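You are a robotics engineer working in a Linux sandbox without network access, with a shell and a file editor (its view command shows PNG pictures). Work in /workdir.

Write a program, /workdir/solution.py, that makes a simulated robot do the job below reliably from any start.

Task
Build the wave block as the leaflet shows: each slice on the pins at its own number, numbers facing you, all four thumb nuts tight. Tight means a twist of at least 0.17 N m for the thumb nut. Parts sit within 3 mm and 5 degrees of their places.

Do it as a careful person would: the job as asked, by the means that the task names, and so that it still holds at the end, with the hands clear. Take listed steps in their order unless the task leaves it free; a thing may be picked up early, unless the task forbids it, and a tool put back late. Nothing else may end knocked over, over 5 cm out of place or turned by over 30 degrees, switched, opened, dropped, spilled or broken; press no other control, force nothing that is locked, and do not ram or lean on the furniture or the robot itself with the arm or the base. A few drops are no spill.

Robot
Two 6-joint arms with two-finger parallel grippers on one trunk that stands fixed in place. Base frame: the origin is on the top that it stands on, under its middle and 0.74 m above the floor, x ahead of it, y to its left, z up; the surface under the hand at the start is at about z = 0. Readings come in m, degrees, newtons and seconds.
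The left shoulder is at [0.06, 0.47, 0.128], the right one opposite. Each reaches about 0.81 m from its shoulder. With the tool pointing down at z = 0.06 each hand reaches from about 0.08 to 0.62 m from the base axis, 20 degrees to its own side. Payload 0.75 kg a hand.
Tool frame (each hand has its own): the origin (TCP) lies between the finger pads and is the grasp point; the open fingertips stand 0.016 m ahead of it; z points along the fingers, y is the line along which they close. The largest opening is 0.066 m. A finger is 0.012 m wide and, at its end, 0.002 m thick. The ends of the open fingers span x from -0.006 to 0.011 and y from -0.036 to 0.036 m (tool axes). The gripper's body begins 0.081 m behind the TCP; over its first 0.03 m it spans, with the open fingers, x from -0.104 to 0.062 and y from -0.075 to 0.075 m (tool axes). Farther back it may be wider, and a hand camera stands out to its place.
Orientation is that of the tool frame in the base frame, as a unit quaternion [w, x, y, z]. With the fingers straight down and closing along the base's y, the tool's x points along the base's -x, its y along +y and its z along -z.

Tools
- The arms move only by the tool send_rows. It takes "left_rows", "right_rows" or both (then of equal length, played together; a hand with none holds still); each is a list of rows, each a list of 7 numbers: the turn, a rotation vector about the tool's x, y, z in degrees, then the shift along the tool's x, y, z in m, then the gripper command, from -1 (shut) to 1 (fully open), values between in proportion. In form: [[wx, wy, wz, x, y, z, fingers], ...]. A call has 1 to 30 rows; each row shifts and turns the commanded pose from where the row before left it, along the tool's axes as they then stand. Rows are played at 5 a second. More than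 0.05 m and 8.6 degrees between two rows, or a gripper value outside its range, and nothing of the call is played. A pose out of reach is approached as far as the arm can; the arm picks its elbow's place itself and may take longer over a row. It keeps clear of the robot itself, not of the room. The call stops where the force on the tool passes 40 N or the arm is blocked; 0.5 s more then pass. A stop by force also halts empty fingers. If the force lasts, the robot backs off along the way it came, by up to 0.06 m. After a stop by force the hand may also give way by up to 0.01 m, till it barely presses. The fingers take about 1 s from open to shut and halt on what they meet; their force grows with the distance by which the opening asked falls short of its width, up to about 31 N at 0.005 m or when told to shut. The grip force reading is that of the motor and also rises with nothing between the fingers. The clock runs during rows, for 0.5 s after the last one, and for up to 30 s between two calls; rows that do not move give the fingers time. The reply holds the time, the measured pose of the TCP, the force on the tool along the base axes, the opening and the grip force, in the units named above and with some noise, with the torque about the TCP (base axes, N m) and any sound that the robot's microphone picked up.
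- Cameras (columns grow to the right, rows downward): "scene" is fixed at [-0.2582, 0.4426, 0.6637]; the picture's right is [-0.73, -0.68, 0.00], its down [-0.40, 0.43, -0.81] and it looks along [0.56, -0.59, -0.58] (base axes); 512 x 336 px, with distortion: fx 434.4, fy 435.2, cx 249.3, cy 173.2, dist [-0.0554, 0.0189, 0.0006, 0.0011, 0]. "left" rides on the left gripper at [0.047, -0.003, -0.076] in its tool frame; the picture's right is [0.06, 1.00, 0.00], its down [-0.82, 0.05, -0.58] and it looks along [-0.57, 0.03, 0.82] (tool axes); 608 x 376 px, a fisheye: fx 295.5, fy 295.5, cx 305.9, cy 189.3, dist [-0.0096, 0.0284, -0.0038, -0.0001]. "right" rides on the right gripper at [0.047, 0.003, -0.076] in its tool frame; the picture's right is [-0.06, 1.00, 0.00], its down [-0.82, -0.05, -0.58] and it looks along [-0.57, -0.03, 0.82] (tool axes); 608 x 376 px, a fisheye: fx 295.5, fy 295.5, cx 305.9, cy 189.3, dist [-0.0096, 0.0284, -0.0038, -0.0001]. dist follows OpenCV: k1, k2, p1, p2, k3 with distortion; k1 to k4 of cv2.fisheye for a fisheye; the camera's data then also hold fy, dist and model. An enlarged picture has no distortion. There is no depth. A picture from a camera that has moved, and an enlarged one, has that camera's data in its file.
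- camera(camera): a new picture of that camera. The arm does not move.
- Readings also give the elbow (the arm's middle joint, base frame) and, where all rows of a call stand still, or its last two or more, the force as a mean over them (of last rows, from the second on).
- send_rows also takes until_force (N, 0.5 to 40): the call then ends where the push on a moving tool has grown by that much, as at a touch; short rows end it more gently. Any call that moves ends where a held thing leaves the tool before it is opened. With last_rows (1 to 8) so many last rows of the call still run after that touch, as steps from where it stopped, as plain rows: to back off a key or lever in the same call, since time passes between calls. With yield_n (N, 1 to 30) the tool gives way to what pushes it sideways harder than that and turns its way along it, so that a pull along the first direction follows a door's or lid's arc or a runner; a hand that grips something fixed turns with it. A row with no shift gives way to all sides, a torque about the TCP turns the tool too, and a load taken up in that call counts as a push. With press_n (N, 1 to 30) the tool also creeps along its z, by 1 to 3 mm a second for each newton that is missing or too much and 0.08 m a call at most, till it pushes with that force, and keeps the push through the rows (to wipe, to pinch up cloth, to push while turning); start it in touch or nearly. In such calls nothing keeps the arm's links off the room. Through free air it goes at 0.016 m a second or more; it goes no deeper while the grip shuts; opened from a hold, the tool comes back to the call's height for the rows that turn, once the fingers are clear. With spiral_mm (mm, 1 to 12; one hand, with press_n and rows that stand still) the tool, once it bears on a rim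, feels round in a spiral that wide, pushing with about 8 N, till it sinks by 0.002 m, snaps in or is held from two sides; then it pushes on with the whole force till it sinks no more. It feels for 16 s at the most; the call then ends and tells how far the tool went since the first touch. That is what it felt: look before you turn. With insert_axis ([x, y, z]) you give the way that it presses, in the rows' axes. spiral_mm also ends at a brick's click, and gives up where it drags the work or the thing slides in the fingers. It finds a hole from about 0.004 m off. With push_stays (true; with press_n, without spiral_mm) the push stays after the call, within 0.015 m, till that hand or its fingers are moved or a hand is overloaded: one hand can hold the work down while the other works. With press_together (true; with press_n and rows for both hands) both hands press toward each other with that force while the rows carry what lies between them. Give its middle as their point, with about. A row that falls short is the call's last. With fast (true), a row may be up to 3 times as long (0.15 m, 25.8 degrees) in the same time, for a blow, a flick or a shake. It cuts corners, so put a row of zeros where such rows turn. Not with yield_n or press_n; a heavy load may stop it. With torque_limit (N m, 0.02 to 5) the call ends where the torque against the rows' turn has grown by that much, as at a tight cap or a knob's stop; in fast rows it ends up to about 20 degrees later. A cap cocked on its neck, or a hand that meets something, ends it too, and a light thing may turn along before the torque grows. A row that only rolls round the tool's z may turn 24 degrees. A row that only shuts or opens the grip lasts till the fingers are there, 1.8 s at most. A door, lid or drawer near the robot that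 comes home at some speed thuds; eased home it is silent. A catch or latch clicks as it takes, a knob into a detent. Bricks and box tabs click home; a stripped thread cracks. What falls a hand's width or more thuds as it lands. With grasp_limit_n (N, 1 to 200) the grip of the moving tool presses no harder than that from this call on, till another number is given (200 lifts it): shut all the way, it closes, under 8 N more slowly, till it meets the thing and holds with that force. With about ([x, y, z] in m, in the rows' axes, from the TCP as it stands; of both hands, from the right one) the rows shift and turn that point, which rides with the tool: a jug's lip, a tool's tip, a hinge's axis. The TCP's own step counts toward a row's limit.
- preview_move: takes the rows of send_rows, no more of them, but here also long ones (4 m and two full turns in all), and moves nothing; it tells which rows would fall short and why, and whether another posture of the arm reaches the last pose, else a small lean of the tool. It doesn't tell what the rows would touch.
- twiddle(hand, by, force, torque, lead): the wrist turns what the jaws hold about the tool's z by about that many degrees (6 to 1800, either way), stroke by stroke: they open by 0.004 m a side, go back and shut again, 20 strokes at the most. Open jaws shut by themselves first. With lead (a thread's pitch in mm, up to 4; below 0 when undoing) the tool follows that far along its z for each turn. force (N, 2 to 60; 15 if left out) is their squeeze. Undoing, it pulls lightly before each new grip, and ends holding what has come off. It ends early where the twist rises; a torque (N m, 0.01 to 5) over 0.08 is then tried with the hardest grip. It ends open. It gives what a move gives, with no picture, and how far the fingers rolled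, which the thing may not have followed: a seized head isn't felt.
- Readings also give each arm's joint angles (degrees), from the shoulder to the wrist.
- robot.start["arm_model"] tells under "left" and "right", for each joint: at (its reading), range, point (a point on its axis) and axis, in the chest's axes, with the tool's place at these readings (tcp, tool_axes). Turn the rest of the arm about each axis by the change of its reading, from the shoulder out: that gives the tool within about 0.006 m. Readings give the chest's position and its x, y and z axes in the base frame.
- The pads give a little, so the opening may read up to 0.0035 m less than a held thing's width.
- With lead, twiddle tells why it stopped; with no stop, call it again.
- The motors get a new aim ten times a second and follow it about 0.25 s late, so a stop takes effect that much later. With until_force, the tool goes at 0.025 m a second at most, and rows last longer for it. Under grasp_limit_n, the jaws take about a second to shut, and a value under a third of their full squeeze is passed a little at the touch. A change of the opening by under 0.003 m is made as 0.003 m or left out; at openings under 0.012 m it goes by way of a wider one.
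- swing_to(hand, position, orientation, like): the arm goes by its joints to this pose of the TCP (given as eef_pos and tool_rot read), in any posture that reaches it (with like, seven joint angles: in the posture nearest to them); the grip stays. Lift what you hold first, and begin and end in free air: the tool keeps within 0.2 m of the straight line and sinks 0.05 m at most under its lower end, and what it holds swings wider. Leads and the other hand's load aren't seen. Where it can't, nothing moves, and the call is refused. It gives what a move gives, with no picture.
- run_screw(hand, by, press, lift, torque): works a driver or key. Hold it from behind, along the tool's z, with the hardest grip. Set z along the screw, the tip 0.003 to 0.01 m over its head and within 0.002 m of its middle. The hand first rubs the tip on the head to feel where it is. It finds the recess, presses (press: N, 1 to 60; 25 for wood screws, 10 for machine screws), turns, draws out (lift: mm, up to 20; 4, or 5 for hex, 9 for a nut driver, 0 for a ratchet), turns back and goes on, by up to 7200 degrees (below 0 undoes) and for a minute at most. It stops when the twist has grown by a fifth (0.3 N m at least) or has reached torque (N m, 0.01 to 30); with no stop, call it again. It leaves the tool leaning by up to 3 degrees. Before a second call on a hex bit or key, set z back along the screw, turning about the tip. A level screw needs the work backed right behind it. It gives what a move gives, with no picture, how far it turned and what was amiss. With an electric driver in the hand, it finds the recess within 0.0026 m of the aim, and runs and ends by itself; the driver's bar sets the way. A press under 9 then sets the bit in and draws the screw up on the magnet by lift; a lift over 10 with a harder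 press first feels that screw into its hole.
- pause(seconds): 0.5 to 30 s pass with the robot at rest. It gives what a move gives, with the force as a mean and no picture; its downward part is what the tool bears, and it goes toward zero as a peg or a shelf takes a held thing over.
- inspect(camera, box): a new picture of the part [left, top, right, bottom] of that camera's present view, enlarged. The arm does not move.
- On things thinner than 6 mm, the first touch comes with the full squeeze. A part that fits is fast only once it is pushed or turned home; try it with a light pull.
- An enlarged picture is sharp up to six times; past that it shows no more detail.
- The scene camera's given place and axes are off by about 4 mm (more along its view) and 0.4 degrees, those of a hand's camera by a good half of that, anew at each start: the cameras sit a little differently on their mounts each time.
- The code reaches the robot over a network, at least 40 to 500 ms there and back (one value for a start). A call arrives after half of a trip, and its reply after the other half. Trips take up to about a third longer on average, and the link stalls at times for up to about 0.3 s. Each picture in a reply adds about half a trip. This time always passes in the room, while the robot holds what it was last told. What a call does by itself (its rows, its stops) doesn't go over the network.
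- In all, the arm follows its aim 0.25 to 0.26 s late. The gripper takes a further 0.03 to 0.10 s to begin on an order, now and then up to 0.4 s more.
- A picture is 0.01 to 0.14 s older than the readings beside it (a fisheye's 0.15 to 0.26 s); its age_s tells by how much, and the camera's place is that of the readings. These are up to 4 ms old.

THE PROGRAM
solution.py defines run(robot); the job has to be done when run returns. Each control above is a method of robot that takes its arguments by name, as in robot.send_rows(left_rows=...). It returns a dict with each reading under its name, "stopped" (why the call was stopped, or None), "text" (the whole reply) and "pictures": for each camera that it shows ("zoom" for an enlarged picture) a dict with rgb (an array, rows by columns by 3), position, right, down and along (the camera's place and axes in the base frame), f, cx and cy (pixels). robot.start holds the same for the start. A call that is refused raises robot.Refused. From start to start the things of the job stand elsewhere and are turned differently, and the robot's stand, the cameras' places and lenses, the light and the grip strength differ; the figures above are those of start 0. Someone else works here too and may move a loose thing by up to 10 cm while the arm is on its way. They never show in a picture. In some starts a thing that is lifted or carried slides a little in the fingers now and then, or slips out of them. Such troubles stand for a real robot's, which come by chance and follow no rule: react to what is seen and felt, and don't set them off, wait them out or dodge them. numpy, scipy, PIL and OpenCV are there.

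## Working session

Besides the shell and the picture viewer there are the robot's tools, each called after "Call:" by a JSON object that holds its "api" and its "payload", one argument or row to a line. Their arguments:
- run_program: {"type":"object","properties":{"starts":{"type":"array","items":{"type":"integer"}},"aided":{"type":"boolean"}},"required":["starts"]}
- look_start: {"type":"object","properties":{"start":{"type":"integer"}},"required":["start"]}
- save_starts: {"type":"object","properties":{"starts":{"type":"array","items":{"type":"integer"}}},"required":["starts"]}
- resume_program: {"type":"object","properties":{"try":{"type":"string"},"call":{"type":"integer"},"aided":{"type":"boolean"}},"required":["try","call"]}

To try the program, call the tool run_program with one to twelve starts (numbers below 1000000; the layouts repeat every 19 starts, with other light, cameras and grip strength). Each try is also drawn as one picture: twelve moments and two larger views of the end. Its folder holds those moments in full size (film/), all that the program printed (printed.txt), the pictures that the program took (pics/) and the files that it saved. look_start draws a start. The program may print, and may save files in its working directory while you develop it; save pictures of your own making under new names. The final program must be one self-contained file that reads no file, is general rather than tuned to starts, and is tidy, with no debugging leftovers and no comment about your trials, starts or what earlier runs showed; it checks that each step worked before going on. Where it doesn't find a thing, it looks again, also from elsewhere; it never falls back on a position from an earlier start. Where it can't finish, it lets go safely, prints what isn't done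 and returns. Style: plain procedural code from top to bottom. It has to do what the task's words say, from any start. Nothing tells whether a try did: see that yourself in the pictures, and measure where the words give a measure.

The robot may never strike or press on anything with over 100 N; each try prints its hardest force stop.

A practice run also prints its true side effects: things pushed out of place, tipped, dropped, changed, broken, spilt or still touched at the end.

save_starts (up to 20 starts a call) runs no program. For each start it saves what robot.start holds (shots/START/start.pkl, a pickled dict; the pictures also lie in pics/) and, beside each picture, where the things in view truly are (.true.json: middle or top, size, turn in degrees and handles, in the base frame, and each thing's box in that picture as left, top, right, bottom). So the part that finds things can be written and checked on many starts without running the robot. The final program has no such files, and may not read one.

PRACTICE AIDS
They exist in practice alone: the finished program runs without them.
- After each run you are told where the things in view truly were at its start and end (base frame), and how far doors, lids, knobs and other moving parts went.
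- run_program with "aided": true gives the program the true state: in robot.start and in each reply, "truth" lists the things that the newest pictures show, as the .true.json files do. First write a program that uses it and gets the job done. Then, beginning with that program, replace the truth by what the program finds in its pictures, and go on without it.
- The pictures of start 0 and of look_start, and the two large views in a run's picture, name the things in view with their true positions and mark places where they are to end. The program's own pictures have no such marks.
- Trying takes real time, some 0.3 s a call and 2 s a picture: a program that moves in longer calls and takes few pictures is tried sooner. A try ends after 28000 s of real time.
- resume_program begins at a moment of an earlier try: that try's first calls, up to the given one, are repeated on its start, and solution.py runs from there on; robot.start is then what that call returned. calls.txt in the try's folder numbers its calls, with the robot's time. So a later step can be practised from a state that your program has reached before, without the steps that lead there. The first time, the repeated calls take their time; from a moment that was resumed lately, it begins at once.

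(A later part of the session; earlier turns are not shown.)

Call:
{"api": "run_program", "payload": {
  "starts": [183,184,185,186,187,188,189,190,191,192,193,194]
}}

```text
start 183: the program ran to its end; ended at 1694 s after 937 calls; force stops 0; side effects: none; picture: runs/029_start183/film.png
truly, at the start (base frame, m): contour slice middle [0.335, -0.439, 0.036], turned -87.0 degrees; contour slice middle [0.318, 0.224, 0.039], turned -53.0 degrees; contour slice middle [0.452, -0.505, 0.039], turned -81.0 degrees; contour slice middle [0.499, 0.138, 0.038], turned -105.0 degrees; contour slice middle [0.438, -0.423, 0.035], turned -100.0 degrees; contour slice middle [0.251, 0.089, 0.031], turned -106.0 degrees; contour slice middle [0.421, 0.247, 0.028], turned -102.0 degrees; contour slice middle [0.519, -0.424, 0.029], turned 171.0 degrees; contour slice middle [0.214, 0.184, 0.033], turned -100.0 degrees; contour slice middle [0.335, -0.496, 0.038], turned -63.0 degrees; contour slice middle [0.47, 0.041, 0.043], turned -102.0 degrees; contour slice middle [0.333, -0.375, 0.046], turned -93.0 degrees; spacer block middle [0.474, -0.072, 0.008], turned -147.0 degrees; clamp bar middle [0.355, -0.184, 0.008], turned -93.0 degrees; spacer block middle [0.48, -0.259, 0.008], turned -21.0 degrees; clamp bar middle [0.402, -0.123, 0.008], turned -92.0 degrees
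truly, at the end (base frame, m): contour slice middle [0.275, -0.04, 0.05], turned -90.0 degrees; contour slice middle [0.275, -0.059, 0.053], turned -90.0 degrees; contour slice middle [0.275, -0.078, 0.053], turned -90.0 degrees; contour slice middle [0.275, -0.097, 0.052], turned -90.0 degrees; contour slice middle [0.275, -0.116, 0.049], turned -90.0 degrees; contour slice middle [0.275, -0.135, 0.045], turned -90.0 degrees; contour slice middle [0.275, -0.154, 0.042], turned -90.0 degrees; contour slice middle [0.275, -0.173, 0.043], turned -90.0 degrees; contour slice middle [0.275, -0.192, 0.047], turned -90.0 degrees; contour slice middle [0.275, -0.212, 0.052], turned -90.0 degrees; contour slice middle [0.275, -0.23, 0.057], turned -90.0 degrees; contour slice middle [0.275, -0.249, 0.06], turned -90.0 degrees; spacer block middle [0.275, 0.005, 0.021], turned -90.0 degrees; clamp bar middle [0.245, -0.145, 0.036], turned -90.0 degrees; spacer block middle [0.275, -0.294, 0.021], turned 90.0 degrees; clamp bar middle [0.306, -0.144, 0.036], turned -90.0 degrees
The wave block is built and its four nuts are tight.
calls 937 real 1679 cpu 65

start 184: the program ran to its end; ended at 2343 s after 1408 calls; force stops 0; side effects: none; picture: runs/029_start184/film.png
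truly, at the start (base frame, m): contour slice middle [0.323, -0.43, 0.036], turned -89.0 degrees; contour slice middle [0.205, 0.229, 0.039], turned -83.0 degrees; contour slice middle [0.448, -0.508, 0.039], turned -105.0 degrees; contour slice middle [0.435, 0.128, 0.038], turned -91.0 degrees; contour slice middle [0.427, -0.378, 0.035], turned -71.0 degrees; contour slice middle [0.305, 0.098, 0.031], turned -103.0 degrees; contour slice middle [0.387, 0.219, 0.028], turned 107.0 degrees; contour slice middle [0.49, -0.443, 0.029], turned -90.0 degrees; contour slice middle [0.313, 0.157, 0.033], turned -62.0 degrees; contour slice middle [0.312, -0.489, 0.038], turned -121.0 degrees; contour slice middle [0.421, 0.032, 0.043], turned -87.0 degrees; contour slice middle [0.313, -0.391, 0.046], turned -90.0 degrees; spacer block middle [0.423, -0.087, 0.008], turned -5.0 degrees; clamp bar middle [0.373, -0.158, 0.008], turned -92.0 degrees; spacer block middle [0.454, -0.277, 0.008], turned -21.0 degrees; clamp bar middle [0.507, 0.08, 0.008], turned 90.0 degrees
truly, at the end (base frame, m): contour slice middle [0.275, -0.04, 0.05], turned -90.0 degrees; contour slice middle [0.275, -0.059, 0.053], turned -90.0 degrees; contour slice middle [0.275, -0.078, 0.053], turned -90.0 degrees; contour slice middle [0.275, -0.097, 0.052], turned -90.0 degrees; contour slice middle [0.275, -0.116, 0.049], turned -90.0 degrees; contour slice middle [0.275, -0.135, 0.045], turned -90.0 degrees; contour slice middle [0.275, -0.154, 0.042], turned -90.0 degrees; contour slice middle [0.275, -0.173, 0.043], turned -90.0 degrees; contour slice middle [0.275, -0.192, 0.047], turned -90.0 degrees; contour slice middle [0.275, -0.212, 0.052], turned -90.0 degrees; contour slice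 middle [0.275, -0.23, 0.057], turned -90.0 degrees; contour slice middle [0.275, -0.249, 0.06], turned -90.0 degrees; spacer block middle [0.275, 0.004, 0.021], turned -90.0 degrees; clamp bar middle [0.245, -0.145, 0.037], turned -90.0 degrees; spacer block middle [0.275, -0.295, 0.022], turned -90.0 degrees; clamp bar middle [0.305, -0.144, 0.037], turned 90.0 degrees
Not done: a nut not tight; a nut not tight; a nut perhaps not all the way down.
calls 1408 real 1916 cpu 63

start 185: the program ran to its end; ended at 1769 s after 1019 calls; force stops 0; side effects: none; picture: runs/029_start185/film.png
truly, at the start (base frame, m): contour slice middle [0.382, -0.418, 0.036], turned 90.0 degrees; contour slice middle [0.322, 0.241, 0.039], turned -112.0 degrees; contour slice middle [0.481, -0.508, 0.039], turned -92.0 degrees; contour slice middle [0.466, 0.133, 0.038], turned -115.0 degrees; contour slice middle [0.435, -0.38, 0.035], turned -93.0 degrees; contour slice middle [0.254, 0.053, 0.031], turned -88.0 degrees; contour slice middle [0.487, 0.203, 0.028], turned 61.0 degrees; contour slice middle [0.588, -0.448, 0.029], turned 168.0 degrees; contour slice middle [0.363, 0.168, 0.033], turned -67.0 degrees; contour slice middle [0.385, -0.49, 0.038], turned -88.0 degrees; contour slice middle [0.459, 0.05, 0.043], turned -101.0 degrees; contour slice middle [0.429, -0.341, 0.046], turned -94.0 degrees; spacer block middle [0.468, -0.068, 0.008], turned -21.0 degrees; clamp bar middle [0.35, -0.15, 0.008], turned -87.0 degrees; spacer block middle [0.47, -0.178, 0.008], turned -39.0 degrees; clamp bar middle [0.409, -0.146, 0.008], turned -88.0 degrees
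truly, at the end (base frame, m): contour slice middle [0.275, -0.04, 0.05], turned -90.0 degrees; contour slice middle [0.275, -0.059, 0.053], turned -90.0 degrees; contour slice middle [0.275, -0.078, 0.053], turned -90.0 degrees; contour slice middle [0.275, -0.097, 0.052], turned -90.0 degrees; contour slice middle [0.275, -0.116, 0.049], turned -90.0 degrees; contour slice middle [0.275, -0.135, 0.045], turned -90.0 degrees; contour slice middle [0.275, -0.154, 0.042], turned -90.0 degrees; contour slice middle [0.275, -0.173, 0.043], turned -90.0 degrees; contour slice middle [0.275, -0.193, 0.047], turned -90.0 degrees; contour slice middle [0.275, -0.212, 0.052], turned -90.0 degrees; contour slice middle [0.275, -0.23, 0.057], turned -90.0 degrees; contour slice middle [0.275, -0.249, 0.06], turned -90.0 degrees; spacer block middle [0.274, 0.006, 0.021], turned -90.0 degrees; clamp bar middle [0.244, -0.145, 0.036], turned -90.0 degrees; spacer block middle [0.275, -0.296, 0.021], turned -90.0 degrees; clamp bar middle [0.305, -0.146, 0.036], turned -90.0 degrees
The wave block is built and its four nuts are tight.
calls 1019 real 1730 cpu 63

start 186: the program ran to its end; ended at 1674 s after 929 calls; force stops 0; side effects: none; picture: runs/029_start186/film.png
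truly, at the start (base frame, m): contour slice middle [0.256, -0.415, 0.036], turned -86.0 degrees; contour slice middle [0.289, 0.228, 0.039], turned -60.0 degrees; contour slice middle [0.462, -0.5, 0.039], turned -92.0 degrees; contour slice middle [0.466, 0.12, 0.038], turned -78.0 degrees; contour slice middle [0.373, -0.427, 0.035], turned 103.0 degrees; contour slice middle [0.159, -0.006, 0.031], turned -128.0 degrees; contour slice middle [0.571, 0.176, 0.028], turned 129.0 degrees; contour slice middle [0.488, -0.43, 0.029], turned -20.0 degrees; contour slice middle [0.196, 0.072, 0.033], turned -91.0 degrees; contour slice middle [0.239, -0.495, 0.038], turned -116.0 degrees; contour slice middle [0.472, 0.057, 0.043], turned -78.0 degrees; contour slice middle [0.278, -0.359, 0.046], turned -118.0 degrees; spacer block middle [0.481, -0.096, 0.008], turned -162.0 degrees; clamp bar middle [0.367, -0.119, 0.008], turned -88.0 degrees; spacer block middle [0.48, -0.266, 0.008], turned 10.0 degrees; clamp bar middle [0.42, -0.143, 0.008], turned -85.0 degrees
truly, at the end (base frame, m): contour slice middle [0.275, -0.041, 0.05], turned -90.0 degrees; contour slice middle [0.275, -0.059, 0.053], turned -90.0 degrees; contour slice middle [0.275, -0.078, 0.053], turned -90.0 degrees; contour slice middle [0.275, -0.097, 0.052], turned -90.0 degrees; contour slice middle [0.275, -0.116, 0.049], turned -90.0 degrees; contour slice middle [0.275, -0.136, 0.045], turned -90.0 degrees; contour slice middle [0.275, -0.154, 0.042], turned -90.0 degrees; contour slice middle [0.275, -0.173, 0.043], turned -90.0 degrees; contour slice middle [0.275, -0.192, 0.047], turned -90.0 degrees; contour slice middle [0.275, -0.212, 0.052], turned -90.0 degrees; contour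 slice middle [0.275, -0.23, 0.057], turned -90.0 degrees; contour slice middle [0.275, -0.249, 0.06], turned -90.0 degrees; spacer block middle [0.276, 0.005, 0.021], turned 89.0 degrees; clamp bar middle [0.244, -0.145, 0.036], turned -90.0 degrees; spacer block middle [0.275, -0.295, 0.021], turned -89.0 degrees; clamp bar middle [0.306, -0.145, 0.036], turned -90.0 degrees
The wave block is built and its four nuts are tight.
calls 929 real 1598 cpu 59

start 187: the program ran to its end; ended at 1586 s after 958 calls; force stops 0; side effects: none; picture: runs/029_start187/film.png
truly, at the start (base frame, m): contour slice middle [0.31, -0.461, 0.036], turned -93.0 degrees; contour slice middle [0.224, 0.204, 0.039], turned -85.0 degrees; contour slice middle [0.42, -0.472, 0.039], turned -96.0 degrees; contour slice middle [0.433, 0.154, 0.038], turned -97.0 degrees; contour slice middle [0.403, -0.364, 0.035], turned -93.0 degrees; contour slice middle [0.313, 0.104, 0.031], turned -120.0 degrees; contour slice middle [0.553, 0.21, 0.028], turned 161.0 degrees; contour slice middle [0.514, -0.383, 0.029], turned -153.0 degrees; contour slice middle [0.332, 0.176, 0.033], turned -108.0 degrees; contour slice middle [0.304, -0.515, 0.038], turned -96.0 degrees; contour slice middle [0.437, 0.074, 0.043], turned -90.0 degrees; contour slice middle [0.28, -0.379, 0.046], turned -91.0 degrees; spacer block middle [0.472, -0.08, 0.008], turned -176.0 degrees; clamp bar middle [0.348, -0.173, 0.008], turned -95.0 degrees; spacer block middle [0.473, -0.259, 0.008], turned 19.0 degrees; clamp bar middle [0.414, -0.157, 0.008], turned -87.0 degrees
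truly, at the end (base frame, m): contour slice middle [0.275, -0.04, 0.05], turned -90.0 degrees; contour slice middle [0.275, -0.059, 0.053], turned -90.0 degrees; contour slice middle [0.275, -0.078, 0.053], turned -90.0 degrees; contour slice middle [0.275, -0.097, 0.052], turned -90.0 degrees; contour slice middle [0.275, -0.116, 0.049], turned -90.0 degrees; contour slice middle [0.275, -0.135, 0.045], turned -90.0 degrees; contour slice middle [0.275, -0.154, 0.042], turned -90.0 degrees; contour slice middle [0.275, -0.173, 0.043], turned -90.0 degrees; contour slice middle [0.275, -0.192, 0.047], turned -90.0 degrees; contour slice middle [0.275, -0.211, 0.052], turned -90.0 degrees; contour slice middle [0.275, -0.23, 0.057], turned -90.0 degrees; contour slice middle [0.275, -0.249, 0.06], turned -90.0 degrees; spacer block middle [0.276, 0.006, 0.021], turned 90.0 degrees; clamp bar middle [0.244, -0.144, 0.036], turned -90.0 degrees; spacer block middle [0.276, -0.295, 0.021], turned -90.0 degrees; clamp bar middle [0.306, -0.144, 0.036], turned -90.0 degrees
The wave block is built and its four nuts are tight.
calls 958 real 1602 cpu 85

start 188: the program ran to its end; ended at 1777 s after 932 calls; force stops 0; side effects: none; picture: runs/029_start188/film.png
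truly, at the start (base frame, m): contour slice middle [0.325, -0.448, 0.036], turned -100.0 degrees; contour slice middle [0.339, 0.2, 0.039], turned -78.0 degrees; contour slice middle [0.44, -0.385, 0.039], turned -89.0 degrees; contour slice middle [0.471, 0.123, 0.038], turned -81.0 degrees; contour slice middle [0.462, -0.348, 0.035], turned -93.0 degrees; contour slice middle [0.3, 0.065, 0.031], turned 114.0 degrees; contour slice middle [0.547, 0.228, 0.028], turned 132.0 degrees; contour slice middle [0.459, -0.468, 0.029], turned -87.0 degrees; contour slice middle [0.346, 0.127, 0.033], turned -104.0 degrees; contour slice middle [0.355, -0.516, 0.038], turned -80.0 degrees; contour slice middle [0.422, 0.065, 0.043], turned -107.0 degrees; contour slice middle [0.303, -0.38, 0.046], turned -105.0 degrees; spacer block middle [0.475, -0.055, 0.008], turned 22.0 degrees; clamp bar middle [0.359, -0.182, 0.008], turned -93.0 degrees; spacer block middle [0.491, -0.26, 0.008], turned 10.0 degrees; clamp bar middle [0.42, -0.148, 0.008], turned -92.0 degrees
truly, at the end (base frame, m): contour slice middle [0.275, -0.04, 0.05], turned -90.0 degrees; contour slice middle [0.275, -0.059, 0.053], turned -90.0 degrees; contour slice middle [0.275, -0.078, 0.053], turned -90.0 degrees; contour slice middle [0.275, -0.097, 0.052], turned -90.0 degrees; contour slice middle [0.275, -0.116, 0.049], turned -90.0 degrees; contour slice middle [0.275, -0.135, 0.045], turned -90.0 degrees; contour slice middle [0.275, -0.154, 0.042], turned -90.0 degrees; contour slice middle [0.275, -0.173, 0.043], turned -90.0 degrees; contour slice middle [0.275, -0.192, 0.047], turned -90.0 degrees; contour slice middle [0.275, -0.211, 0.052], turned -90.0 degrees; contour slice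 middle [0.275, -0.23, 0.057], turned -90.0 degrees; contour slice middle [0.275, -0.249, 0.06], turned -90.0 degrees; spacer block middle [0.275, 0.004, 0.021], turned -90.0 degrees; clamp bar middle [0.245, -0.144, 0.036], turned -90.0 degrees; spacer block middle [0.274, -0.294, 0.021], turned -90.0 degrees; clamp bar middle [0.306, -0.144, 0.036], turned -90.0 degrees
The wave block is built and its four nuts are tight.
calls 932 real 1720 cpu 69

start 189: the program ran to its end; ended at 1664 s after 979 calls; force stops 0; side effects: none; picture: runs/029_start189/film.png
truly, at the start (base frame, m): contour slice middle [0.292, -0.428, 0.036], turned -83.0 degrees; contour slice middle [0.31, 0.234, 0.039], turned -94.0 degrees; contour slice middle [0.48, -0.509, 0.039], turned -107.0 degrees; contour slice middle [0.504, 0.133, 0.038], turned -114.0 degrees; contour slice middle [0.456, -0.362, 0.035], turned 107.0 degrees; contour slice middle [0.35, 0.127, 0.031], turned -75.0 degrees; contour slice middle [0.367, 0.181, 0.028], turned -77.0 degrees; contour slice middle [0.363, -0.476, 0.029], turned -91.0 degrees; contour slice middle [0.191, 0.156, 0.033], turned -90.0 degrees; contour slice middle [0.267, -0.505, 0.038], turned -109.0 degrees; contour slice middle [0.441, 0.078, 0.043], turned -95.0 degrees; contour slice middle [0.349, -0.372, 0.046], turned -92.0 degrees; spacer block middle [0.471, -0.025, 0.008], turned 142.0 degrees; clamp bar middle [0.338, -0.108, 0.008], turned -88.0 degrees; spacer block middle [0.46, -0.251, 0.008], turned 153.0 degrees; clamp bar middle [0.395, -0.152, 0.008], turned -86.0 degrees
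truly, at the end (base frame, m): contour slice middle [0.275, -0.04, 0.05], turned -90.0 degrees; contour slice middle [0.275, -0.059, 0.053], turned -90.0 degrees; contour slice middle [0.275, -0.078, 0.053], turned -90.0 degrees; contour slice middle [0.275, -0.097, 0.052], turned -90.0 degrees; contour slice middle [0.275, -0.116, 0.049], turned -90.0 degrees; contour slice middle [0.275, -0.135, 0.045], turned -90.0 degrees; contour slice middle [0.275, -0.154, 0.042], turned -90.0 degrees; contour slice middle [0.275, -0.174, 0.043], turned -90.0 degrees; contour slice middle [0.275, -0.192, 0.047], turned -90.0 degrees; contour slice middle [0.275, -0.211, 0.052], turned -90.0 degrees; contour slice middle [0.275, -0.23, 0.057], turned -90.0 degrees; contour slice middle [0.275, -0.249, 0.06], turned -90.0 degrees; spacer block middle [0.275, 0.005, 0.021], turned 90.0 degrees; clamp bar middle [0.306, -0.145, 0.036], turned -90.0 degrees; spacer block middle [0.274, -0.295, 0.021], turned -90.0 degrees; clamp bar middle [0.244, -0.146, 0.036], turned -90.0 degrees
The wave block is built and its four nuts are tight.
calls 979 real 1684 cpu 65

start 190: the program ran to its end; ended at 2119 s after 1103 calls; force stops 0; side effects: none; picture: runs/029_start190/film.png
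truly, at the start (base frame, m): contour slice middle [0.249, -0.432, 0.036], turned -83.0 degrees; contour slice middle [0.174, 0.072, 0.039], turned -68.0 degrees; contour slice middle [0.448, -0.496, 0.039], turned -101.0 degrees; contour slice middle [0.372, 0.139, 0.038], turned -89.0 degrees; contour slice middle [0.355, -0.42, 0.035], turned -177.0 degrees; contour slice middle [0.287, 0.071, 0.031], turned 53.0 degrees; contour slice middle [0.451, 0.197, 0.028], turned 111.0 degrees; contour slice middle [0.477, -0.426, 0.029], turned -53.0 degrees; contour slice middle [0.277, 0.174, 0.033], turned -96.0 degrees; contour slice middle [0.275, -0.478, 0.038], turned -93.0 degrees; contour slice middle [0.417, 0.104, 0.043], turned -89.0 degrees; contour slice middle [0.272, -0.385, 0.046], turned -93.0 degrees; spacer block middle [0.403, -0.056, 0.008], turned -176.0 degrees; clamp bar middle [0.315, -0.178, 0.008], turned -84.0 degrees; spacer block middle [0.409, -0.319, 0.008], turned -6.0 degrees; clamp bar middle [0.366, -0.149, 0.008], turned -89.0 degrees
truly, at the end (base frame, m): contour slice middle [0.225, -0.04, 0.05], turned -90.0 degrees; contour slice middle [0.225, -0.059, 0.053], turned -90.0 degrees; contour slice middle [0.225, -0.078, 0.053], turned -90.0 degrees; contour slice middle [0.225, -0.097, 0.052], turned -90.0 degrees; contour slice middle [0.225, -0.116, 0.049], turned -90.0 degrees; contour slice middle [0.225, -0.135, 0.045], turned -90.0 degrees; contour slice middle [0.225, -0.154, 0.042], turned -90.0 degrees; contour slice middle [0.225, -0.173, 0.043], turned -90.0 degrees; contour slice middle [0.225, -0.192, 0.047], turned -90.0 degrees; contour slice middle [0.225, -0.211, 0.052], turned -90.0 degrees; contour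 slice middle [0.225, -0.23, 0.057], turned -90.0 degrees; contour slice middle [0.225, -0.249, 0.06], turned -90.0 degrees; spacer block middle [0.224, 0.005, 0.021], turned -90.0 degrees; clamp bar middle [0.195, -0.145, 0.036], turned -90.0 degrees; spacer block middle [0.226, -0.295, 0.021], turned 90.0 degrees; clamp bar middle [0.256, -0.144, 0.036], turned -90.0 degrees
The wave block is built and its four nuts are tight.
calls 1103 real 2150 cpu 78

start 191: the program ran to its end; ended at 1589 s after 912 calls; force stops 0; side effects: none; picture: runs/029_start191/film.png
truly, at the start (base frame, m): contour slice middle [0.441, -0.373, 0.036], turned -99.0 degrees; contour slice middle [0.291, 0.213, 0.039], turned -116.0 degrees; contour slice middle [0.56, -0.417, 0.039], turned -89.0 degrees; contour slice middle [0.444, 0.19, 0.038], turned -91.0 degrees; contour slice middle [0.341, -0.34, 0.035], turned 96.0 degrees; contour slice middle [0.3, 0.113, 0.031], turned -83.0 degrees; contour slice middle [0.622, 0.116, 0.028], turned 30.0 degrees; contour slice middle [0.304, -0.436, 0.029], turned -97.0 degrees; contour slice middle [0.413, 0.15, 0.033], turned -90.0 degrees; contour slice middle [0.258, -0.512, 0.038], turned -95.0 degrees; contour slice middle [0.44, 0.094, 0.043], turned -90.0 degrees; contour slice middle [0.227, -0.371, 0.046], turned -97.0 degrees; spacer block middle [0.47, 0.019, 0.008], turned -28.0 degrees; clamp bar middle [0.399, -0.136, 0.008], turned -90.0 degrees; spacer block middle [0.475, -0.217, 0.008], turned 8.0 degrees; clamp bar middle [0.347, -0.102, 0.008], turned -87.0 degrees
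truly, at the end (base frame, m): contour slice middle [0.275, -0.041, 0.05], turned -90.0 degrees; contour slice middle [0.275, -0.059, 0.053], turned -90.0 degrees; contour slice middle [0.275, -0.078, 0.053], turned -90.0 degrees; contour slice middle [0.275, -0.097, 0.052], turned -90.0 degrees; contour slice middle [0.275, -0.116, 0.049], turned -90.0 degrees; contour slice middle [0.275, -0.135, 0.045], turned -90.0 degrees; contour slice middle [0.275, -0.154, 0.042], turned -90.0 degrees; contour slice middle [0.275, -0.174, 0.043], turned -90.0 degrees; contour slice middle [0.275, -0.192, 0.047], turned -90.0 degrees; contour slice middle [0.275, -0.211, 0.052], turned -90.0 degrees; contour slice middle [0.275, -0.231, 0.057], turned -90.0 degrees; contour slice middle [0.275, -0.249, 0.06], turned -90.0 degrees; spacer block middle [0.275, 0.005, 0.021], turned -90.0 degrees; clamp bar middle [0.306, -0.146, 0.036], turned -90.0 degrees; spacer block middle [0.275, -0.295, 0.021], turned -90.0 degrees; clamp bar middle [0.244, -0.146, 0.036], turned -90.0 degrees
The wave block is built and its four nuts are tight.
calls 912 real 1557 cpu 56

start 192: the program ran to its end; ended at 1817 s after 956 calls; force stops 0; side effects: none; picture: runs/029_start192/film.png
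truly, at the start (base frame, m): contour slice middle [0.327, -0.443, 0.036], turned -124.0 degrees; contour slice middle [0.262, 0.236, 0.039], turned -89.0 degrees; contour slice middle [0.466, -0.471, 0.039], turned -95.0 degrees; contour slice middle [0.507, 0.15, 0.038], turned -104.0 degrees; contour slice middle [0.446, -0.351, 0.035], turned -87.0 degrees; contour slice middle [0.227, 0.096, 0.031], turned -108.0 degrees; contour slice middle [0.381, 0.259, 0.028], turned -88.0 degrees; contour slice middle [0.428, -0.428, 0.029], turned -99.0 degrees; contour slice middle [0.254, 0.165, 0.033], turned -120.0 degrees; contour slice middle [0.25, -0.368, 0.038], turned -85.0 degrees; contour slice middle [0.464, 0.104, 0.043], turned -84.0 degrees; contour slice middle [0.35, -0.348, 0.046], turned -104.0 degrees; spacer block middle [0.471, 0.001, 0.008], turned 3.0 degrees; clamp bar middle [0.368, -0.13, 0.008], turned -89.0 degrees; spacer block middle [0.474, -0.258, 0.008], turned 0.0 degrees; clamp bar middle [0.415, -0.133, 0.008], turned -85.0 degrees
truly, at the end (base frame, m): contour slice middle [0.275, -0.04, 0.05], turned -90.0 degrees; contour slice middle [0.275, -0.059, 0.053], turned -90.0 degrees; contour slice middle [0.275, -0.078, 0.053], turned -90.0 degrees; contour slice middle [0.275, -0.097, 0.052], turned -90.0 degrees; contour slice middle [0.275, -0.116, 0.049], turned -90.0 degrees; contour slice middle [0.275, -0.135, 0.045], turned -90.0 degrees; contour slice middle [0.275, -0.154, 0.042], turned -90.0 degrees; contour slice middle [0.275, -0.173, 0.043], turned -90.0 degrees; contour slice middle [0.275, -0.192, 0.047], turned -90.0 degrees; contour slice middle [0.275, -0.211, 0.052], turned -90.0 degrees; contour slice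 middle [0.275, -0.23, 0.057], turned -90.0 degrees; contour slice middle [0.275, -0.249, 0.06], turned -90.0 degrees; spacer block middle [0.275, 0.005, 0.021], turned 90.0 degrees; clamp bar middle [0.245, -0.145, 0.036], turned -90.0 degrees; spacer block middle [0.275, -0.295, 0.021], turned 91.0 degrees; clamp bar middle [0.306, -0.145, 0.036], turned -90.0 degrees
The wave block is built and its four nuts are tight.
calls 956 real 1674 cpu 56

start 193: the program ran to its end; ended at 1978 s after 1017 calls; force stops 0; side effects: none; picture: runs/029_start193/film.png
truly, at the start (base frame, m): contour slice middle [0.234, -0.349, 0.036], turned -108.0 degrees; contour slice middle [0.26, 0.197, 0.039], turned -100.0 degrees; contour slice middle [0.43, -0.48, 0.039], turned -110.0 degrees; contour slice middle [0.42, 0.153, 0.038], turned -93.0 degrees; contour slice middle [0.333, -0.448, 0.035], turned -77.0 degrees; contour slice middle [0.334, 0.061, 0.031], turned -84.0 degrees; contour slice middle [0.538, 0.162, 0.028], turned -121.0 degrees; contour slice middle [0.427, -0.409, 0.029], turned -119.0 degrees; contour slice middle [0.214, 0.092, 0.033], turned -69.0 degrees; contour slice middle [0.234, -0.512, 0.038], turned -87.0 degrees; contour slice middle [0.466, 0.082, 0.043], turned -54.0 degrees; contour slice middle [0.226, -0.424, 0.046], turned -116.0 degrees; spacer block middle [0.473, -0.061, 0.008], turned -14.0 degrees; clamp bar middle [0.353, -0.132, 0.008], turned -93.0 degrees; spacer block middle [0.466, -0.211, 0.008], turned 164.0 degrees; clamp bar middle [0.407, -0.134, 0.008], turned -86.0 degrees
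truly, at the end (base frame, m): contour slice middle [0.275, -0.04, 0.05], turned -90.0 degrees; contour slice middle [0.275, -0.06, 0.053], turned -90.0 degrees; contour slice middle [0.275, -0.078, 0.053], turned -90.0 degrees; contour slice middle [0.275, -0.097, 0.052], turned -90.0 degrees; contour slice middle [0.275, -0.116, 0.049], turned -90.0 degrees; contour slice middle [0.275, -0.135, 0.045], turned -90.0 degrees; contour slice middle [0.275, -0.154, 0.042], turned -90.0 degrees; contour slice middle [0.275, -0.173, 0.043], turned -90.0 degrees; contour slice middle [0.275, -0.193, 0.047], turned -90.0 degrees; contour slice middle [0.275, -0.211, 0.052], turned -90.0 degrees; contour slice middle [0.275, -0.23, 0.057], turned -90.0 degrees; contour slice middle [0.275, -0.249, 0.06], turned -90.0 degrees; spacer block middle [0.276, 0.006, 0.021], turned -90.0 degrees; clamp bar middle [0.244, -0.144, 0.036], turned -90.0 degrees; spacer block middle [0.275, -0.295, 0.021], turned -89.0 degrees; clamp bar middle [0.306, -0.145, 0.036], turned -90.0 degrees
The wave block is built and its four nuts are tight.
calls 1017 real 1851 cpu 86

start 194: the program ran to its end; ended at 1688 s after 981 calls; force stops 0; side effects: none; picture: runs/029_start194/film.png
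truly, at the start (base frame, m): contour slice middle [0.293, -0.4, 0.036], turned -74.0 degrees; contour slice middle [0.349, 0.225, 0.039], turned -106.0 degrees; contour slice middle [0.507, -0.481, 0.039], turned -96.0 degrees; contour slice middle [0.445, 0.139, 0.038], turned -109.0 degrees; contour slice middle [0.49, -0.362, 0.035], turned -2.0 degrees; contour slice middle [0.323, 0.135, 0.031], turned -67.0 degrees; contour slice middle [0.54, 0.177, 0.028], turned -154.0 degrees; contour slice middle [0.382, -0.495, 0.029], turned -98.0 degrees; contour slice middle [0.22, 0.066, 0.033], turned -59.0 degrees; contour slice middle [0.248, -0.506, 0.038], turned -75.0 degrees; contour slice middle [0.447, 0.047, 0.043], turned -87.0 degrees; contour slice middle [0.4, -0.377, 0.046], turned -114.0 degrees; spacer block middle [0.472, -0.137, 0.008], turned -10.0 degrees; clamp bar middle [0.374, -0.169, 0.008], turned -87.0 degrees; spacer block middle [0.477, -0.252, 0.008], turned 0.0 degrees; clamp bar middle [0.427, -0.156, 0.008], turned -91.0 degrees
truly, at the end (base frame, m): contour slice middle [0.275, -0.04, 0.05], turned -90.0 degrees; contour slice middle [0.275, -0.06, 0.053], turned -90.0 degrees; contour slice middle [0.275, -0.078, 0.053], turned -90.0 degrees; contour slice middle [0.275, -0.097, 0.052], turned -90.0 degrees; contour slice middle [0.275, -0.116, 0.049], turned -90.0 degrees; contour slice middle [0.275, -0.135, 0.045], turned -90.0 degrees; contour slice middle [0.275, -0.154, 0.042], turned -90.0 degrees; contour slice middle [0.275, -0.173, 0.043], turned -90.0 degrees; contour slice middle [0.275, -0.192, 0.047], turned -90.0 degrees; contour slice middle [0.275, -0.211, 0.052], turned -90.0 degrees; contour slice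 middle [0.275, -0.23, 0.057], turned -90.0 degrees; contour slice middle [0.275, -0.249, 0.06], turned -90.0 degrees; spacer block middle [0.276, 0.006, 0.021], turned -90.0 degrees; clamp bar middle [0.245, -0.144, 0.036], turned -90.0 degrees; spacer block middle [0.274, -0.294, 0.021], turned 90.0 degrees; clamp bar middle [0.306, -0.145, 0.036], turned -90.0 degrees
The wave block is built and its four nuts are tight.
calls 981 real 1645 cpu 64
```

```bash
cd /workdir; awk '/checkpoint bar1/{f=1} f' runs/029_start184/notes.txt | grep -v "settle" | cut -c1-170 | awk '/twist/{n++; if(n%4) next} {print}' | head -230
```

```text
[505] checkpoint bar1
[505] plan a nut [ 0.14 -0.05] cost 0.42 seat [0.24 0.  ] [('left', 0, 0, 24)]
[508]   refit a nut [ 0.48 -0.47  0.07] -0.22 0.74 80 80
[512]   refit a nut [-0.15 -0.52  0.09] 0.23 0.79 80 80
[514] gripped a nut left 21.30 24.00 [-0.34  0.11  0.38 -0.23 -0.13  0.06]
[514] nut left stroke 135 [-67.97  32.38  73.95  -0.62  74.07 -74.54]
[517]   hold [ 0.18 -0.23  0.51  1.35  0.66 -0.01] 0.80 55 [0 0 0]
[517]   plate [ 0.55  0.81 -0.14 -0.39  0.25 -0.01] 0.65 373
[518]   off [ -2.32  -0.46 -14.59   0.07   0.3   -0.06]
[519]   off [ -1.6   -0.75 -13.8   -0.14   0.06  -0.18]
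[520]   enter [ 0.44 -0.1   0.5  11.  ]
[521] stopped: stopped in row 3 (left hand): it sank and bears again, or is held from two sides; the commanded pose is now the measured one
[521]   spiral 889.90 tool went since the first touch: [-0.0023, 0.0002, -0.0032] chest position:
[524]   pulled 0.10 [ 0.84  1.03 -0.95] [0.17 0.4  4.82] [  5.4 -11.4 -13.7] 0.02
[524] checkpoint threaded
[529]   back [-0.05  0.27 -0.39] 0.04
[530]   stroke 60.00 21.20 [-0.92 -0.24 -0.59] 0.07
[531]   back [-0.27 -0.34 -0.39] 0.97
[532]   stroke 60.29 21.20 [-0.71  0.16 -0.79] 0.04
[533]   back [-0.17 -0.24 -0.38] 1.14
[534]   stroke 60.90 21.20 [-0.71  0.06 -0.59] 0.03
[535]   back [-0.26 -0.03 -0.39] 0.97
[536]   stroke 60.37 21.20 [-0.71  0.06 -0.59] 0.00
[537]   back [ 0.03 -0.34 -0.38] 1.19
[538]   stroke 60.52 21.20 [-0.81 -0.14 -0.69] 0.03
[539]   back [-0.66  0.07 -0.19] 1.25
[540]   stroke 60.43 21.20 [-0.2   0.36 -0.19] 0.08
[541]   back [ 0.53 -0.35 -0.08] 1.13
[542]   stroke 60.63 21.20 [-0.81 -0.14 -0.39] 0.01
[543]   back [-0.37 -0.24 -0.29] 1.42
[544]   stroke 60.70 21.20 [-0.31  0.36 -0.59] -0.02
[545]   back [ 0.04  0.56 -0.29] 0.90
[546]   stroke 60.45 21.20 [-0.61  0.06 -0.18] 0.00
[547]   back [ 0.33 -0.34 -0.48] 0.99
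[548]   stroke 60.28 21.20 [-0.71 -0.04 -0.69] 0.08
[549]   back [-0.36  0.16  0.02] 1.33
[550]   stroke 60.44 21.20 [-0.3   0.56 -0.2 ] 0.02
[551]   back [ 0.34 -0.34 -0.09] 1.37
[552]   stroke 60.49 21.20 [-0.91 -0.13 -0.49] 0.04
[553]   back [-0.17 -0.14 -0.39] 1.34
[554]   stroke 61.01 21.20 [-0.51  0.27 -0.59] 0.07
[555]   back [ 0.04  0.16 -0.29] 1.00
[556]   stroke 60.37 21.20 [-0.71  0.06 -0.59] 0.02
[557]   back [ 0.03 -0.24 -0.28] 1.04
[558]   stroke 60.44 21.20 [-0.71 -0.04 -0.59] 0.04
[559]   back [-0.17 -0.14 -0.39] 0.88
[560] stopped: stopped in row 6 (left hand): the torque grew by the amount asked; the commanded pose is now the measured one
[560]   stroke -32.66 21.20 [-0.63  0.14 -0.49] -0.25
[565]   back [-0.63  0.28  0.81] -0.22
[570]   plate [ 0.29  0.69  0.17  0.02  0.16 -0.03] 0.66 588
[570]   seated a nut [-0.56  0.43  0.68  0.87  0.74 -0.07] 0.65 78
[570] checkpoint tightened
[570] checkpoint nut0
[570] plan a nut [ 0.2  -0.42] cost 5.77 table [0.14 0.02] [('right', 12, 0, 24)]
[573]   refit a nut [0. 0. 0.] 0.00 0.00 0 85
[573]   refit a nut [-0.35  0.67  0.44] -0.49 0.78 79 79
[576]   refit a nut [-0.9  -0.1   1.04] -0.66 0.68 77 77
[578] gripped a nut right 21.20 24.00 [ 1.85  0.29 -0.54 -0.11 -0.24 -0.21]
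[580]   hold [ 2.9  -2.08  0.08  0.08 -1.1   0.01] 0.69 61 [0 0 0]
[582] put a nut [-2.41 -0.67 -0.14] [-0.7 -1.5  6.4]
[583] plan a nut [ 0.2  -0.31] cost 3.48 seat [ 0.3 -0.3] [('right', 0, 0, 24)]
[585]   refit a nut [-2.01 -1.92 -0.02] -0.81 0.59 80 80
[588]   refit a nut [-0.52 -0.27  0.51] 0.31 0.68 79 79
[590] gripped a nut right 16.50 24.00 [-4.78 -0.72 -1.14 -0.21 -0.74  0.16]
[591] NOT PICKED a nut True
[599]   again a nut 0.75 4 [ 2.86 -0.83 -3.17]
[599] checkpoint again
[599] plan a nut [ 0.2  -0.31] cost 6.78 seat [ 0.3 -0.3] [('right', 0, 0, 24)]
[601]   refit a nut [-2.25 -1.47  0.09] -0.00 0.62 80 80
[604]   refit a nut [-0.47 -0.12  0.42] -0.01 0.68 79 79
[606] gripped a nut right 16.50 24.00 [-5.08 -0.41 -0.66 -0.07 -0.62  0.13]
[607] NOT PICKED a nut True
[615]   again a nut 0.76 4 [ 2.46 -1.1  -1.95]
[615] checkpoint again
[615] plan a nut [ 0.2  -0.32] cost 3.14 seat [ 0.3 -0.3] [('right', 0, 0, 24)]
[617]   refit a nut [-2.35 -1.58 -0.12] 0.22 0.62 80 80
[620]   refit a nut [-0.14 -0.23  0.19] 0.32 0.62 80 80
[622] gripped a nut right 17.40 24.00 [-4.57  0.39 -1.72 -0.21 -0.81 -0.13]
[623] NOT PICKED a nut True
[631]   again a nut 0.78 4 [ 2.76 -2.17 -2.69]
[631] checkpoint again
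[631] plan a nut [ 0.2  -0.32] cost 2.92 seat [ 0.3 -0.3] [('right', 0, 0, 24)]
[633]   refit a nut [-2.11 -0.88 -0.16] 0.12 0.54 79 79
[637]   refit a nut [-0.38 -0.75  0.24] 0.23 0.68 79 79
[639] gripped a nut right 17.80 24.00 [-4.45 -0.71 -2.17 -0.02 -1.06 -0.47]
[640] NOT PICKED a nut True
[648]   again a nut 0.77 4 [ 2.83 -0.71 -1.24]
[648] checkpoint again
[648] plan a nut [ 0.2  -0.32] cost 3.24 seat [ 0.3 -0.3] [('right', 0, 0, 24)]
[651]   refit a nut [-0.64 -1.82  0.44] -0.32 0.73 75 79
[654]   refit a nut [-0.47 -0.34  0.7 ] 0.09 0.80 75 78
[656] gripped a nut right 15.50 24.00 [ 0.95 -6.83 -1.82  1.3   0.35  0.38]
[657] NOT PICKED a nut True
[666]   again a nut 0.33 4 [ 0.75 -0.95 -1.36]
[666] search_again [ 0.2  -0.32] False 4 [('a nut', 0, [0.183, -0.329], 0.8)]
[666] checkpoint again
[666] plan a nut [ 0.18 -0.33] cost 2.11 seat [ 0.3 -0.3] [('right', 0, 0, 24)]
[668]   refit a nut [-2.14 -1.85 -0.13] -0.28 0.70 79 79
[671]   refit a nut [-0.52 -0.04  0.6 ] -0.37 0.68 78 78
[674] gripped a nut right 21.50 24.00 [ 1.81  0.12  0.83  0.3   0.29 -0.3 ]
[674] nut right stroke 45 [  35.52   -2.31  123.85   -0.42   56.73 -101.15]
[679]   hold [ 2.61 -1.27  0.81 -0.73  0.33 -0.01] 0.80 59 [0 0 0]
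[679]   plate [ 2.1  -1.16  1.   -0.08 -0.29 -0.02] 0.71 133
[680]   off [ -0.56   0.2  -15.51   0.01   0.14   0.18]
[681]   off [  0.12   0.54 -11.53   0.01   0.14   0.19]
[682]   enter [-2.61 -2.1  -2.9  16.6 ]
[683] stopped: stopped in row 4 (right hand): the held thing left the tool; the commanded pose is now the measured one
[686]   plate [ 2.17 -1.64  0.16  0.24 -0.55  0.03] 0.69 427
[686]   on stud [-0.18  0.02  6.84] 0.75 78
[686] checkpoint threaded
[689]   back [-0.17 -1.09 -0.82] -0.08
[690] stopped: stopped in row 5 (right hand): the torque grew by the amount asked; the commanded pose is now the measured one
[690]   stroke -60.43 20.50 [-2.89 -1.75 -0.97] -0.01
[693]   back [ 0.2   0.1  -0.77] -0.05
[695]    twist -93.02 [ 0.18 -0.19  0.06] [-5.8 -6.5  3.9] 21.80 [ 295.68 -298.34   66.88]
[699]    twist -77.14 [-0.03 -0.04  0.14] [-8.4 -7.6  5.3] 21.80 [ 295.44 -297.09   66.8 ]
[703]    twist -61.57 [ 0.03 -0.23  0.1 ] [-10.5  -8.9   1.8] 21.80 [ 295.76 -296.44   66.82]
[709]   back [0.58 1.   0.03] 0.24
[710] stopped: stopped in row 4 (right hand): the torque grew by the amount asked; the commanded pose is now the measured one
[710]   stroke -81.06 15.00 [ 0.03 -7.18 -0.59] 0.03
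[713]   back [-0.01  0.43 -0.56] -0.19
[714]    twist -97.91 [-0.1   0.    0.12] [-1.9 -1.6  7.8] 21.30 [ 295.38 -298.24   67.13]
[718]    twist -81.64 [ 0.03 -0.11  0.12] [-7.6 -6.2  5.1] 21.30 [ 295.37 -297.11   67.1 ]
[722]    twist -65.28 [ 0.06 -0.09  0.12] [-12.1  -8.5   2.9] 21.30 [ 295.15 -296.1    66.8 ]
[726]    twist -49.42 [-0.11  0.07  0.12] [-12.9  -7.6   7.2] 21.30 [ 295.63 -295.05   66.91]
[728]   back [-0.72  2.1   0.37] 0.20
[729] stopped: stopped in row 4 (right hand): the torque grew by the amount asked; the commanded pose is now the measured one
[729]   stroke -76.91 21.30 [-2.68 -1.77 -0.44] -0.02
[732]   back [-0.14 -0.49 -0.6 ] -0.20
[736]    twist -85.26 [0.04 0.   0.1 ] [-7.3 -6.9  6.2] 22.30 [ 295.03 -297.73   67.04]
[740]    twist -69.23 [0.13 0.03 0.05] [-9.6 -8.4  5.4] 22.30 [ 295.09 -297.02   67.04]
[744]    twist -53.46 [-0.05 -0.14  0.15] [-12.5  -9.5   7.8] 22.20 [ 295.29 -296.03   66.45]
[747]   back [0.3  1.52 0.22] 0.43
[748] stopped: stopped in row 4 (right hand): the held thing left the tool; the commanded pose is now the measured one
[748]   stroke -71.93 0.00 [ 5.33 -8.19 -0.11] 0.00
[751]   back [0.27 0.25 0.17] -0.19
[754]    twist -89.19 [ 0.03 -0.12  0.04] [-6.7 -6.7  5.8] 21.80 [ 295.95 -297.95   67.4 ]
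[758]    twist -73.13 [ 0.08 -0.24  0.09] [-11.1 -10.7   0.7] 21.80 [ 295.61 -297.13   67.42]
[762]    twist -56.99 [0.07 0.09 0.08] [-11.5 -10.2   9.4] 21.80 [ 295.84 -296.22   67.34]
[767]   back [ 0.05  0.1  -0.34] 0.01
[768]   stroke -56.86 21.30 [-3.45 -1.27 -1.24] 0.14
[770]   back [ 0.04 -0.87 -0.34] -0.04
[771] stopped: stopped in row 4 (right hand): the torque grew by the amount asked; the commanded pose is now the measured one
[771]   stroke -82.23 15.00 [ 0.08 -7.06 -0.59] -0.03
[773] checkpoint tightened
[773] checkpoint nut1
[773] plan a nut [0.15 0.14] cost 0.40 seat [0.3 0. ] [('left', 0, 0, 24)]
[776]   refit a nut [ 0.49 -1.12  0.6 ] -0.08 0.76 80 80
[779]   refit a nut [ 0.13 -0.31  0.61] -0.28 0.73 79 79
[781] gripped a nut left 21.30 24.00 [-0.44  0.31 -0.39  0.06 -0.05 -0.06]
[781] nut left stroke 135 [-61.78  37.92  64.18  -0.62  78.29 -59.53]
[785]   hold [ 0.05 -1.06  0.44  0.93  0.3   0.  ] 0.82 54 [0 0 0]
[785]   plate [ 0.5   0.41  0.5  -0.01  0.07  0.14] 0.68 151
[786]   off [ -0.46   0.17 -16.94   0.16   0.08   0.05]
[787]   off [ -0.63  -0.46 -13.13   0.27  -0.03   0.06]
[788]   enter [-1.77  1.5  -4.9  15.5 ]
[790]   pulled 4.30 [ 0.32  0.61 -1.04] [0.82 0.15 5.79] [ -3.6   7.2 -18.2] 0.02
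[790] checkpoint threaded
[793]   back [-0.    0.07 -1.93] -0.27
[794]   stroke 74.84 21.20 [ 0.38  0.84 -1.73] 0.05
[796]   back [0.5  0.08 1.96] 0.31
[797]   stroke 75.25 21.20 [-0.83 -0.44  2.16] 0.02
[798]   back [ 0.08 -0.93  0.07] 0.89
[799]   stroke 75.33 21.20 [-0.53  0.06 -0.44] 0.02
[800]   back [-0.2   0.37 -1.34] 1.38
[801]   stroke 75.33 21.20 [ 0.07  0.35 -1.64] 0.04
[802]   back [-0.2   0.67 -1.24] 1.54
[803]   stroke 75.82 21.20 [-0.13  0.35 -1.34] 0.00
[805]   back [ 0.49 -0.23 -1.83] 0.09
[806]   stroke 74.99 21.20 [-0.84 -0.44 -2.04] 0.04
[808]   back [-0.6   0.28 -1.74] 0.17
[809]   stroke 75.20 21.20 [ 0.38  0.65 -1.84] 0.01
[811]   back [0.8  0.17 1.67] -0.14
[812]   stroke 75.11 21.20 [-1.03 -0.73  1.56] 0.04
[814]   back [-0.12 -0.72  0.47] 0.08
[815]   stroke 74.77 21.20 [-0.23  0.05  0.37] 0.05
[816]   back [-0.1   0.27  0.66] 1.58
[817]   stroke 75.28 21.20 [-0.23  0.05  0.37] 0.03
[818]   back [-0.3  -0.02  0.66] 1.67
[819]   stroke 76.10 21.20 [0.18 0.45 0.27] 0.00
[820]   back [-0.5   0.38  0.46] 0.95
[821]   stroke 75.12 21.20 [-0.23  0.25  0.27] 0.05
[822]   back [-0.01 -0.23  0.27] 1.40
[823]   stroke 75.28 21.20 [-0.33  0.15 -0.04] 0.04
[824]   back [-0.3   0.17  0.26] 1.76
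[825]   stroke 75.84 21.20 [0.07 0.35 0.07] 0.06
[826]   back [-0.6   0.28  0.26] 1.43
[827]   stroke 75.84 21.20 [-0.03  0.35  0.07] 0.02
[828]   back [-0.09  0.87 -0.14] 1.13
[829] stopped: stopped in row 4 (left hand): the torque grew by the amount asked; the commanded pose is now the measured one
[829]   stroke -32.13 21.20 [-1.11  0.2  -0.04] -0.20
[834]   back [-0.5  -0.32 -0.04] -0.03
[836]    twist -52.62 [-0.16 -0.12  0.26] [-5.6  6.9 -1.2] 22.90 [305.83   2.71  67.04]
[839]   back [-0.81 -0.72  0.66] 1.47
[841]    twist -52.10 [0.15 0.14 0.31] [ 1.9 -3.1  0.7] 22.80 [306.02   2.51  67.55]
[844]   plate [ 0.49  0.85 -0.42 -0.11  0.26  0.12] 0.67 320
[844]   seated a nut [-0.26 -0.2   0.1   0.27  0.16 -0.03] 0.71 79
[844] checkpoint tightened
[844] checkpoint nut2
[844] plan a nut [0.14 0.02] cost 5.56 table [ 0.14 -0.02] [('right', 12, 0, 24)]
[847]   refit a nut [-0.92 -0.78 -0.42] -0.04 0.72 76 76
[854]   refit a nut [-0.15 -0.37 -0.56] 0.41 0.73 77 77
[856] gripped a nut right 21.30 24.00 [-0.95  0.3  -3.8   0.03 -0.19 -0.12]
[858]   hold [ 3.67 -0.99  0.5  -0.17  0.18 -0.  ] 0.68 58 [0 0 0]
[860] put a nut [0.8  0.08 1.37] [-1.   0.7  2.4]
[861] plan a nut [ 0.14 -0.02] cost 1.26 seat [ 0.24 -0.3 ] [('right', 0, 0, 24)]
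[863]   refit a nut [-0.51  0.07 -0.14] 0.06 0.62 79 79
[866]   refit a nut [-0.11 -0.54  0.19] -0.25 0.61 79 79
[868] gripped a nut right 0.00 24.00 [-1.25  1.14 -2.09 -0.19 -0.13  0.22]
[869] NOT PICKED a nut True
[879]   again a nut 0.23 4 [ 2.62  1.11 -1.05]
[879] search_again [ 0.14 -0.02] False 4 [('a nut', 0, [0.151, -0.017], 0.82)]
[879] checkpoint again
[879] plan a nut [ 0.15 -0.02] cost 1.31 seat [ 0.24 -0.3 ] [('right', 0, 0, 24)]
[882]   refit a nut [-1.55 -0.68  0.06] -0.28 0.69 78 78
[886]   refit a nut [ 0.02 -0.22 -0.12] -0.46 0.71 78 78
[888] gripped a nut right 21.20 24.00 [-0.83 -0.26 -0.99  0.25 -0.11 -0.05]
[888] nut right stroke 45 [ 43.2  -11.31 133.66  -0.37  55.95 -56.79]
[892]   hold [ 0.95 -2.86  0.19 -0.05  0.6  -0.04] 0.79 58 [0 0 0]
[892]   plate [ 2.5  -1.26  0.79  0.34 -0.12 -0.12] 0.66 325
[893]   off [  0.3    0.29 -15.16  -0.     0.18   0.04]
[894]   off [ -0.92   1.2  -11.89  -0.14  -0.16  -0.12]
[895]   enter [-2.37 -2.5  -1.5  18.4 ]
[897]   pulled 1.83 [-0.26  0.48 -1.85] [-0.31  0.65  4.36] [ -3.3  -2.  -10.7] 0.02
[898] stopped: stopped in row 2 (right hand): the held thing left the tool; the commanded pose is now the measured one
[898]   pulled 4.61 [-0.26  0.48 -1.85] [-0.31  0.65  4.36] [-1.2 -2.1 -0.7] 0.00
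[901]   plate [ 2.55 -1.84 -0.78  0.24 -0.73 -0.  ] 0.69 250
[901]   on stud [-0.04  0.23  6.35] 0.78 79
[901] checkpoint threaded
[904]   back [-0.59  0.54 -1.06] 0.77
```

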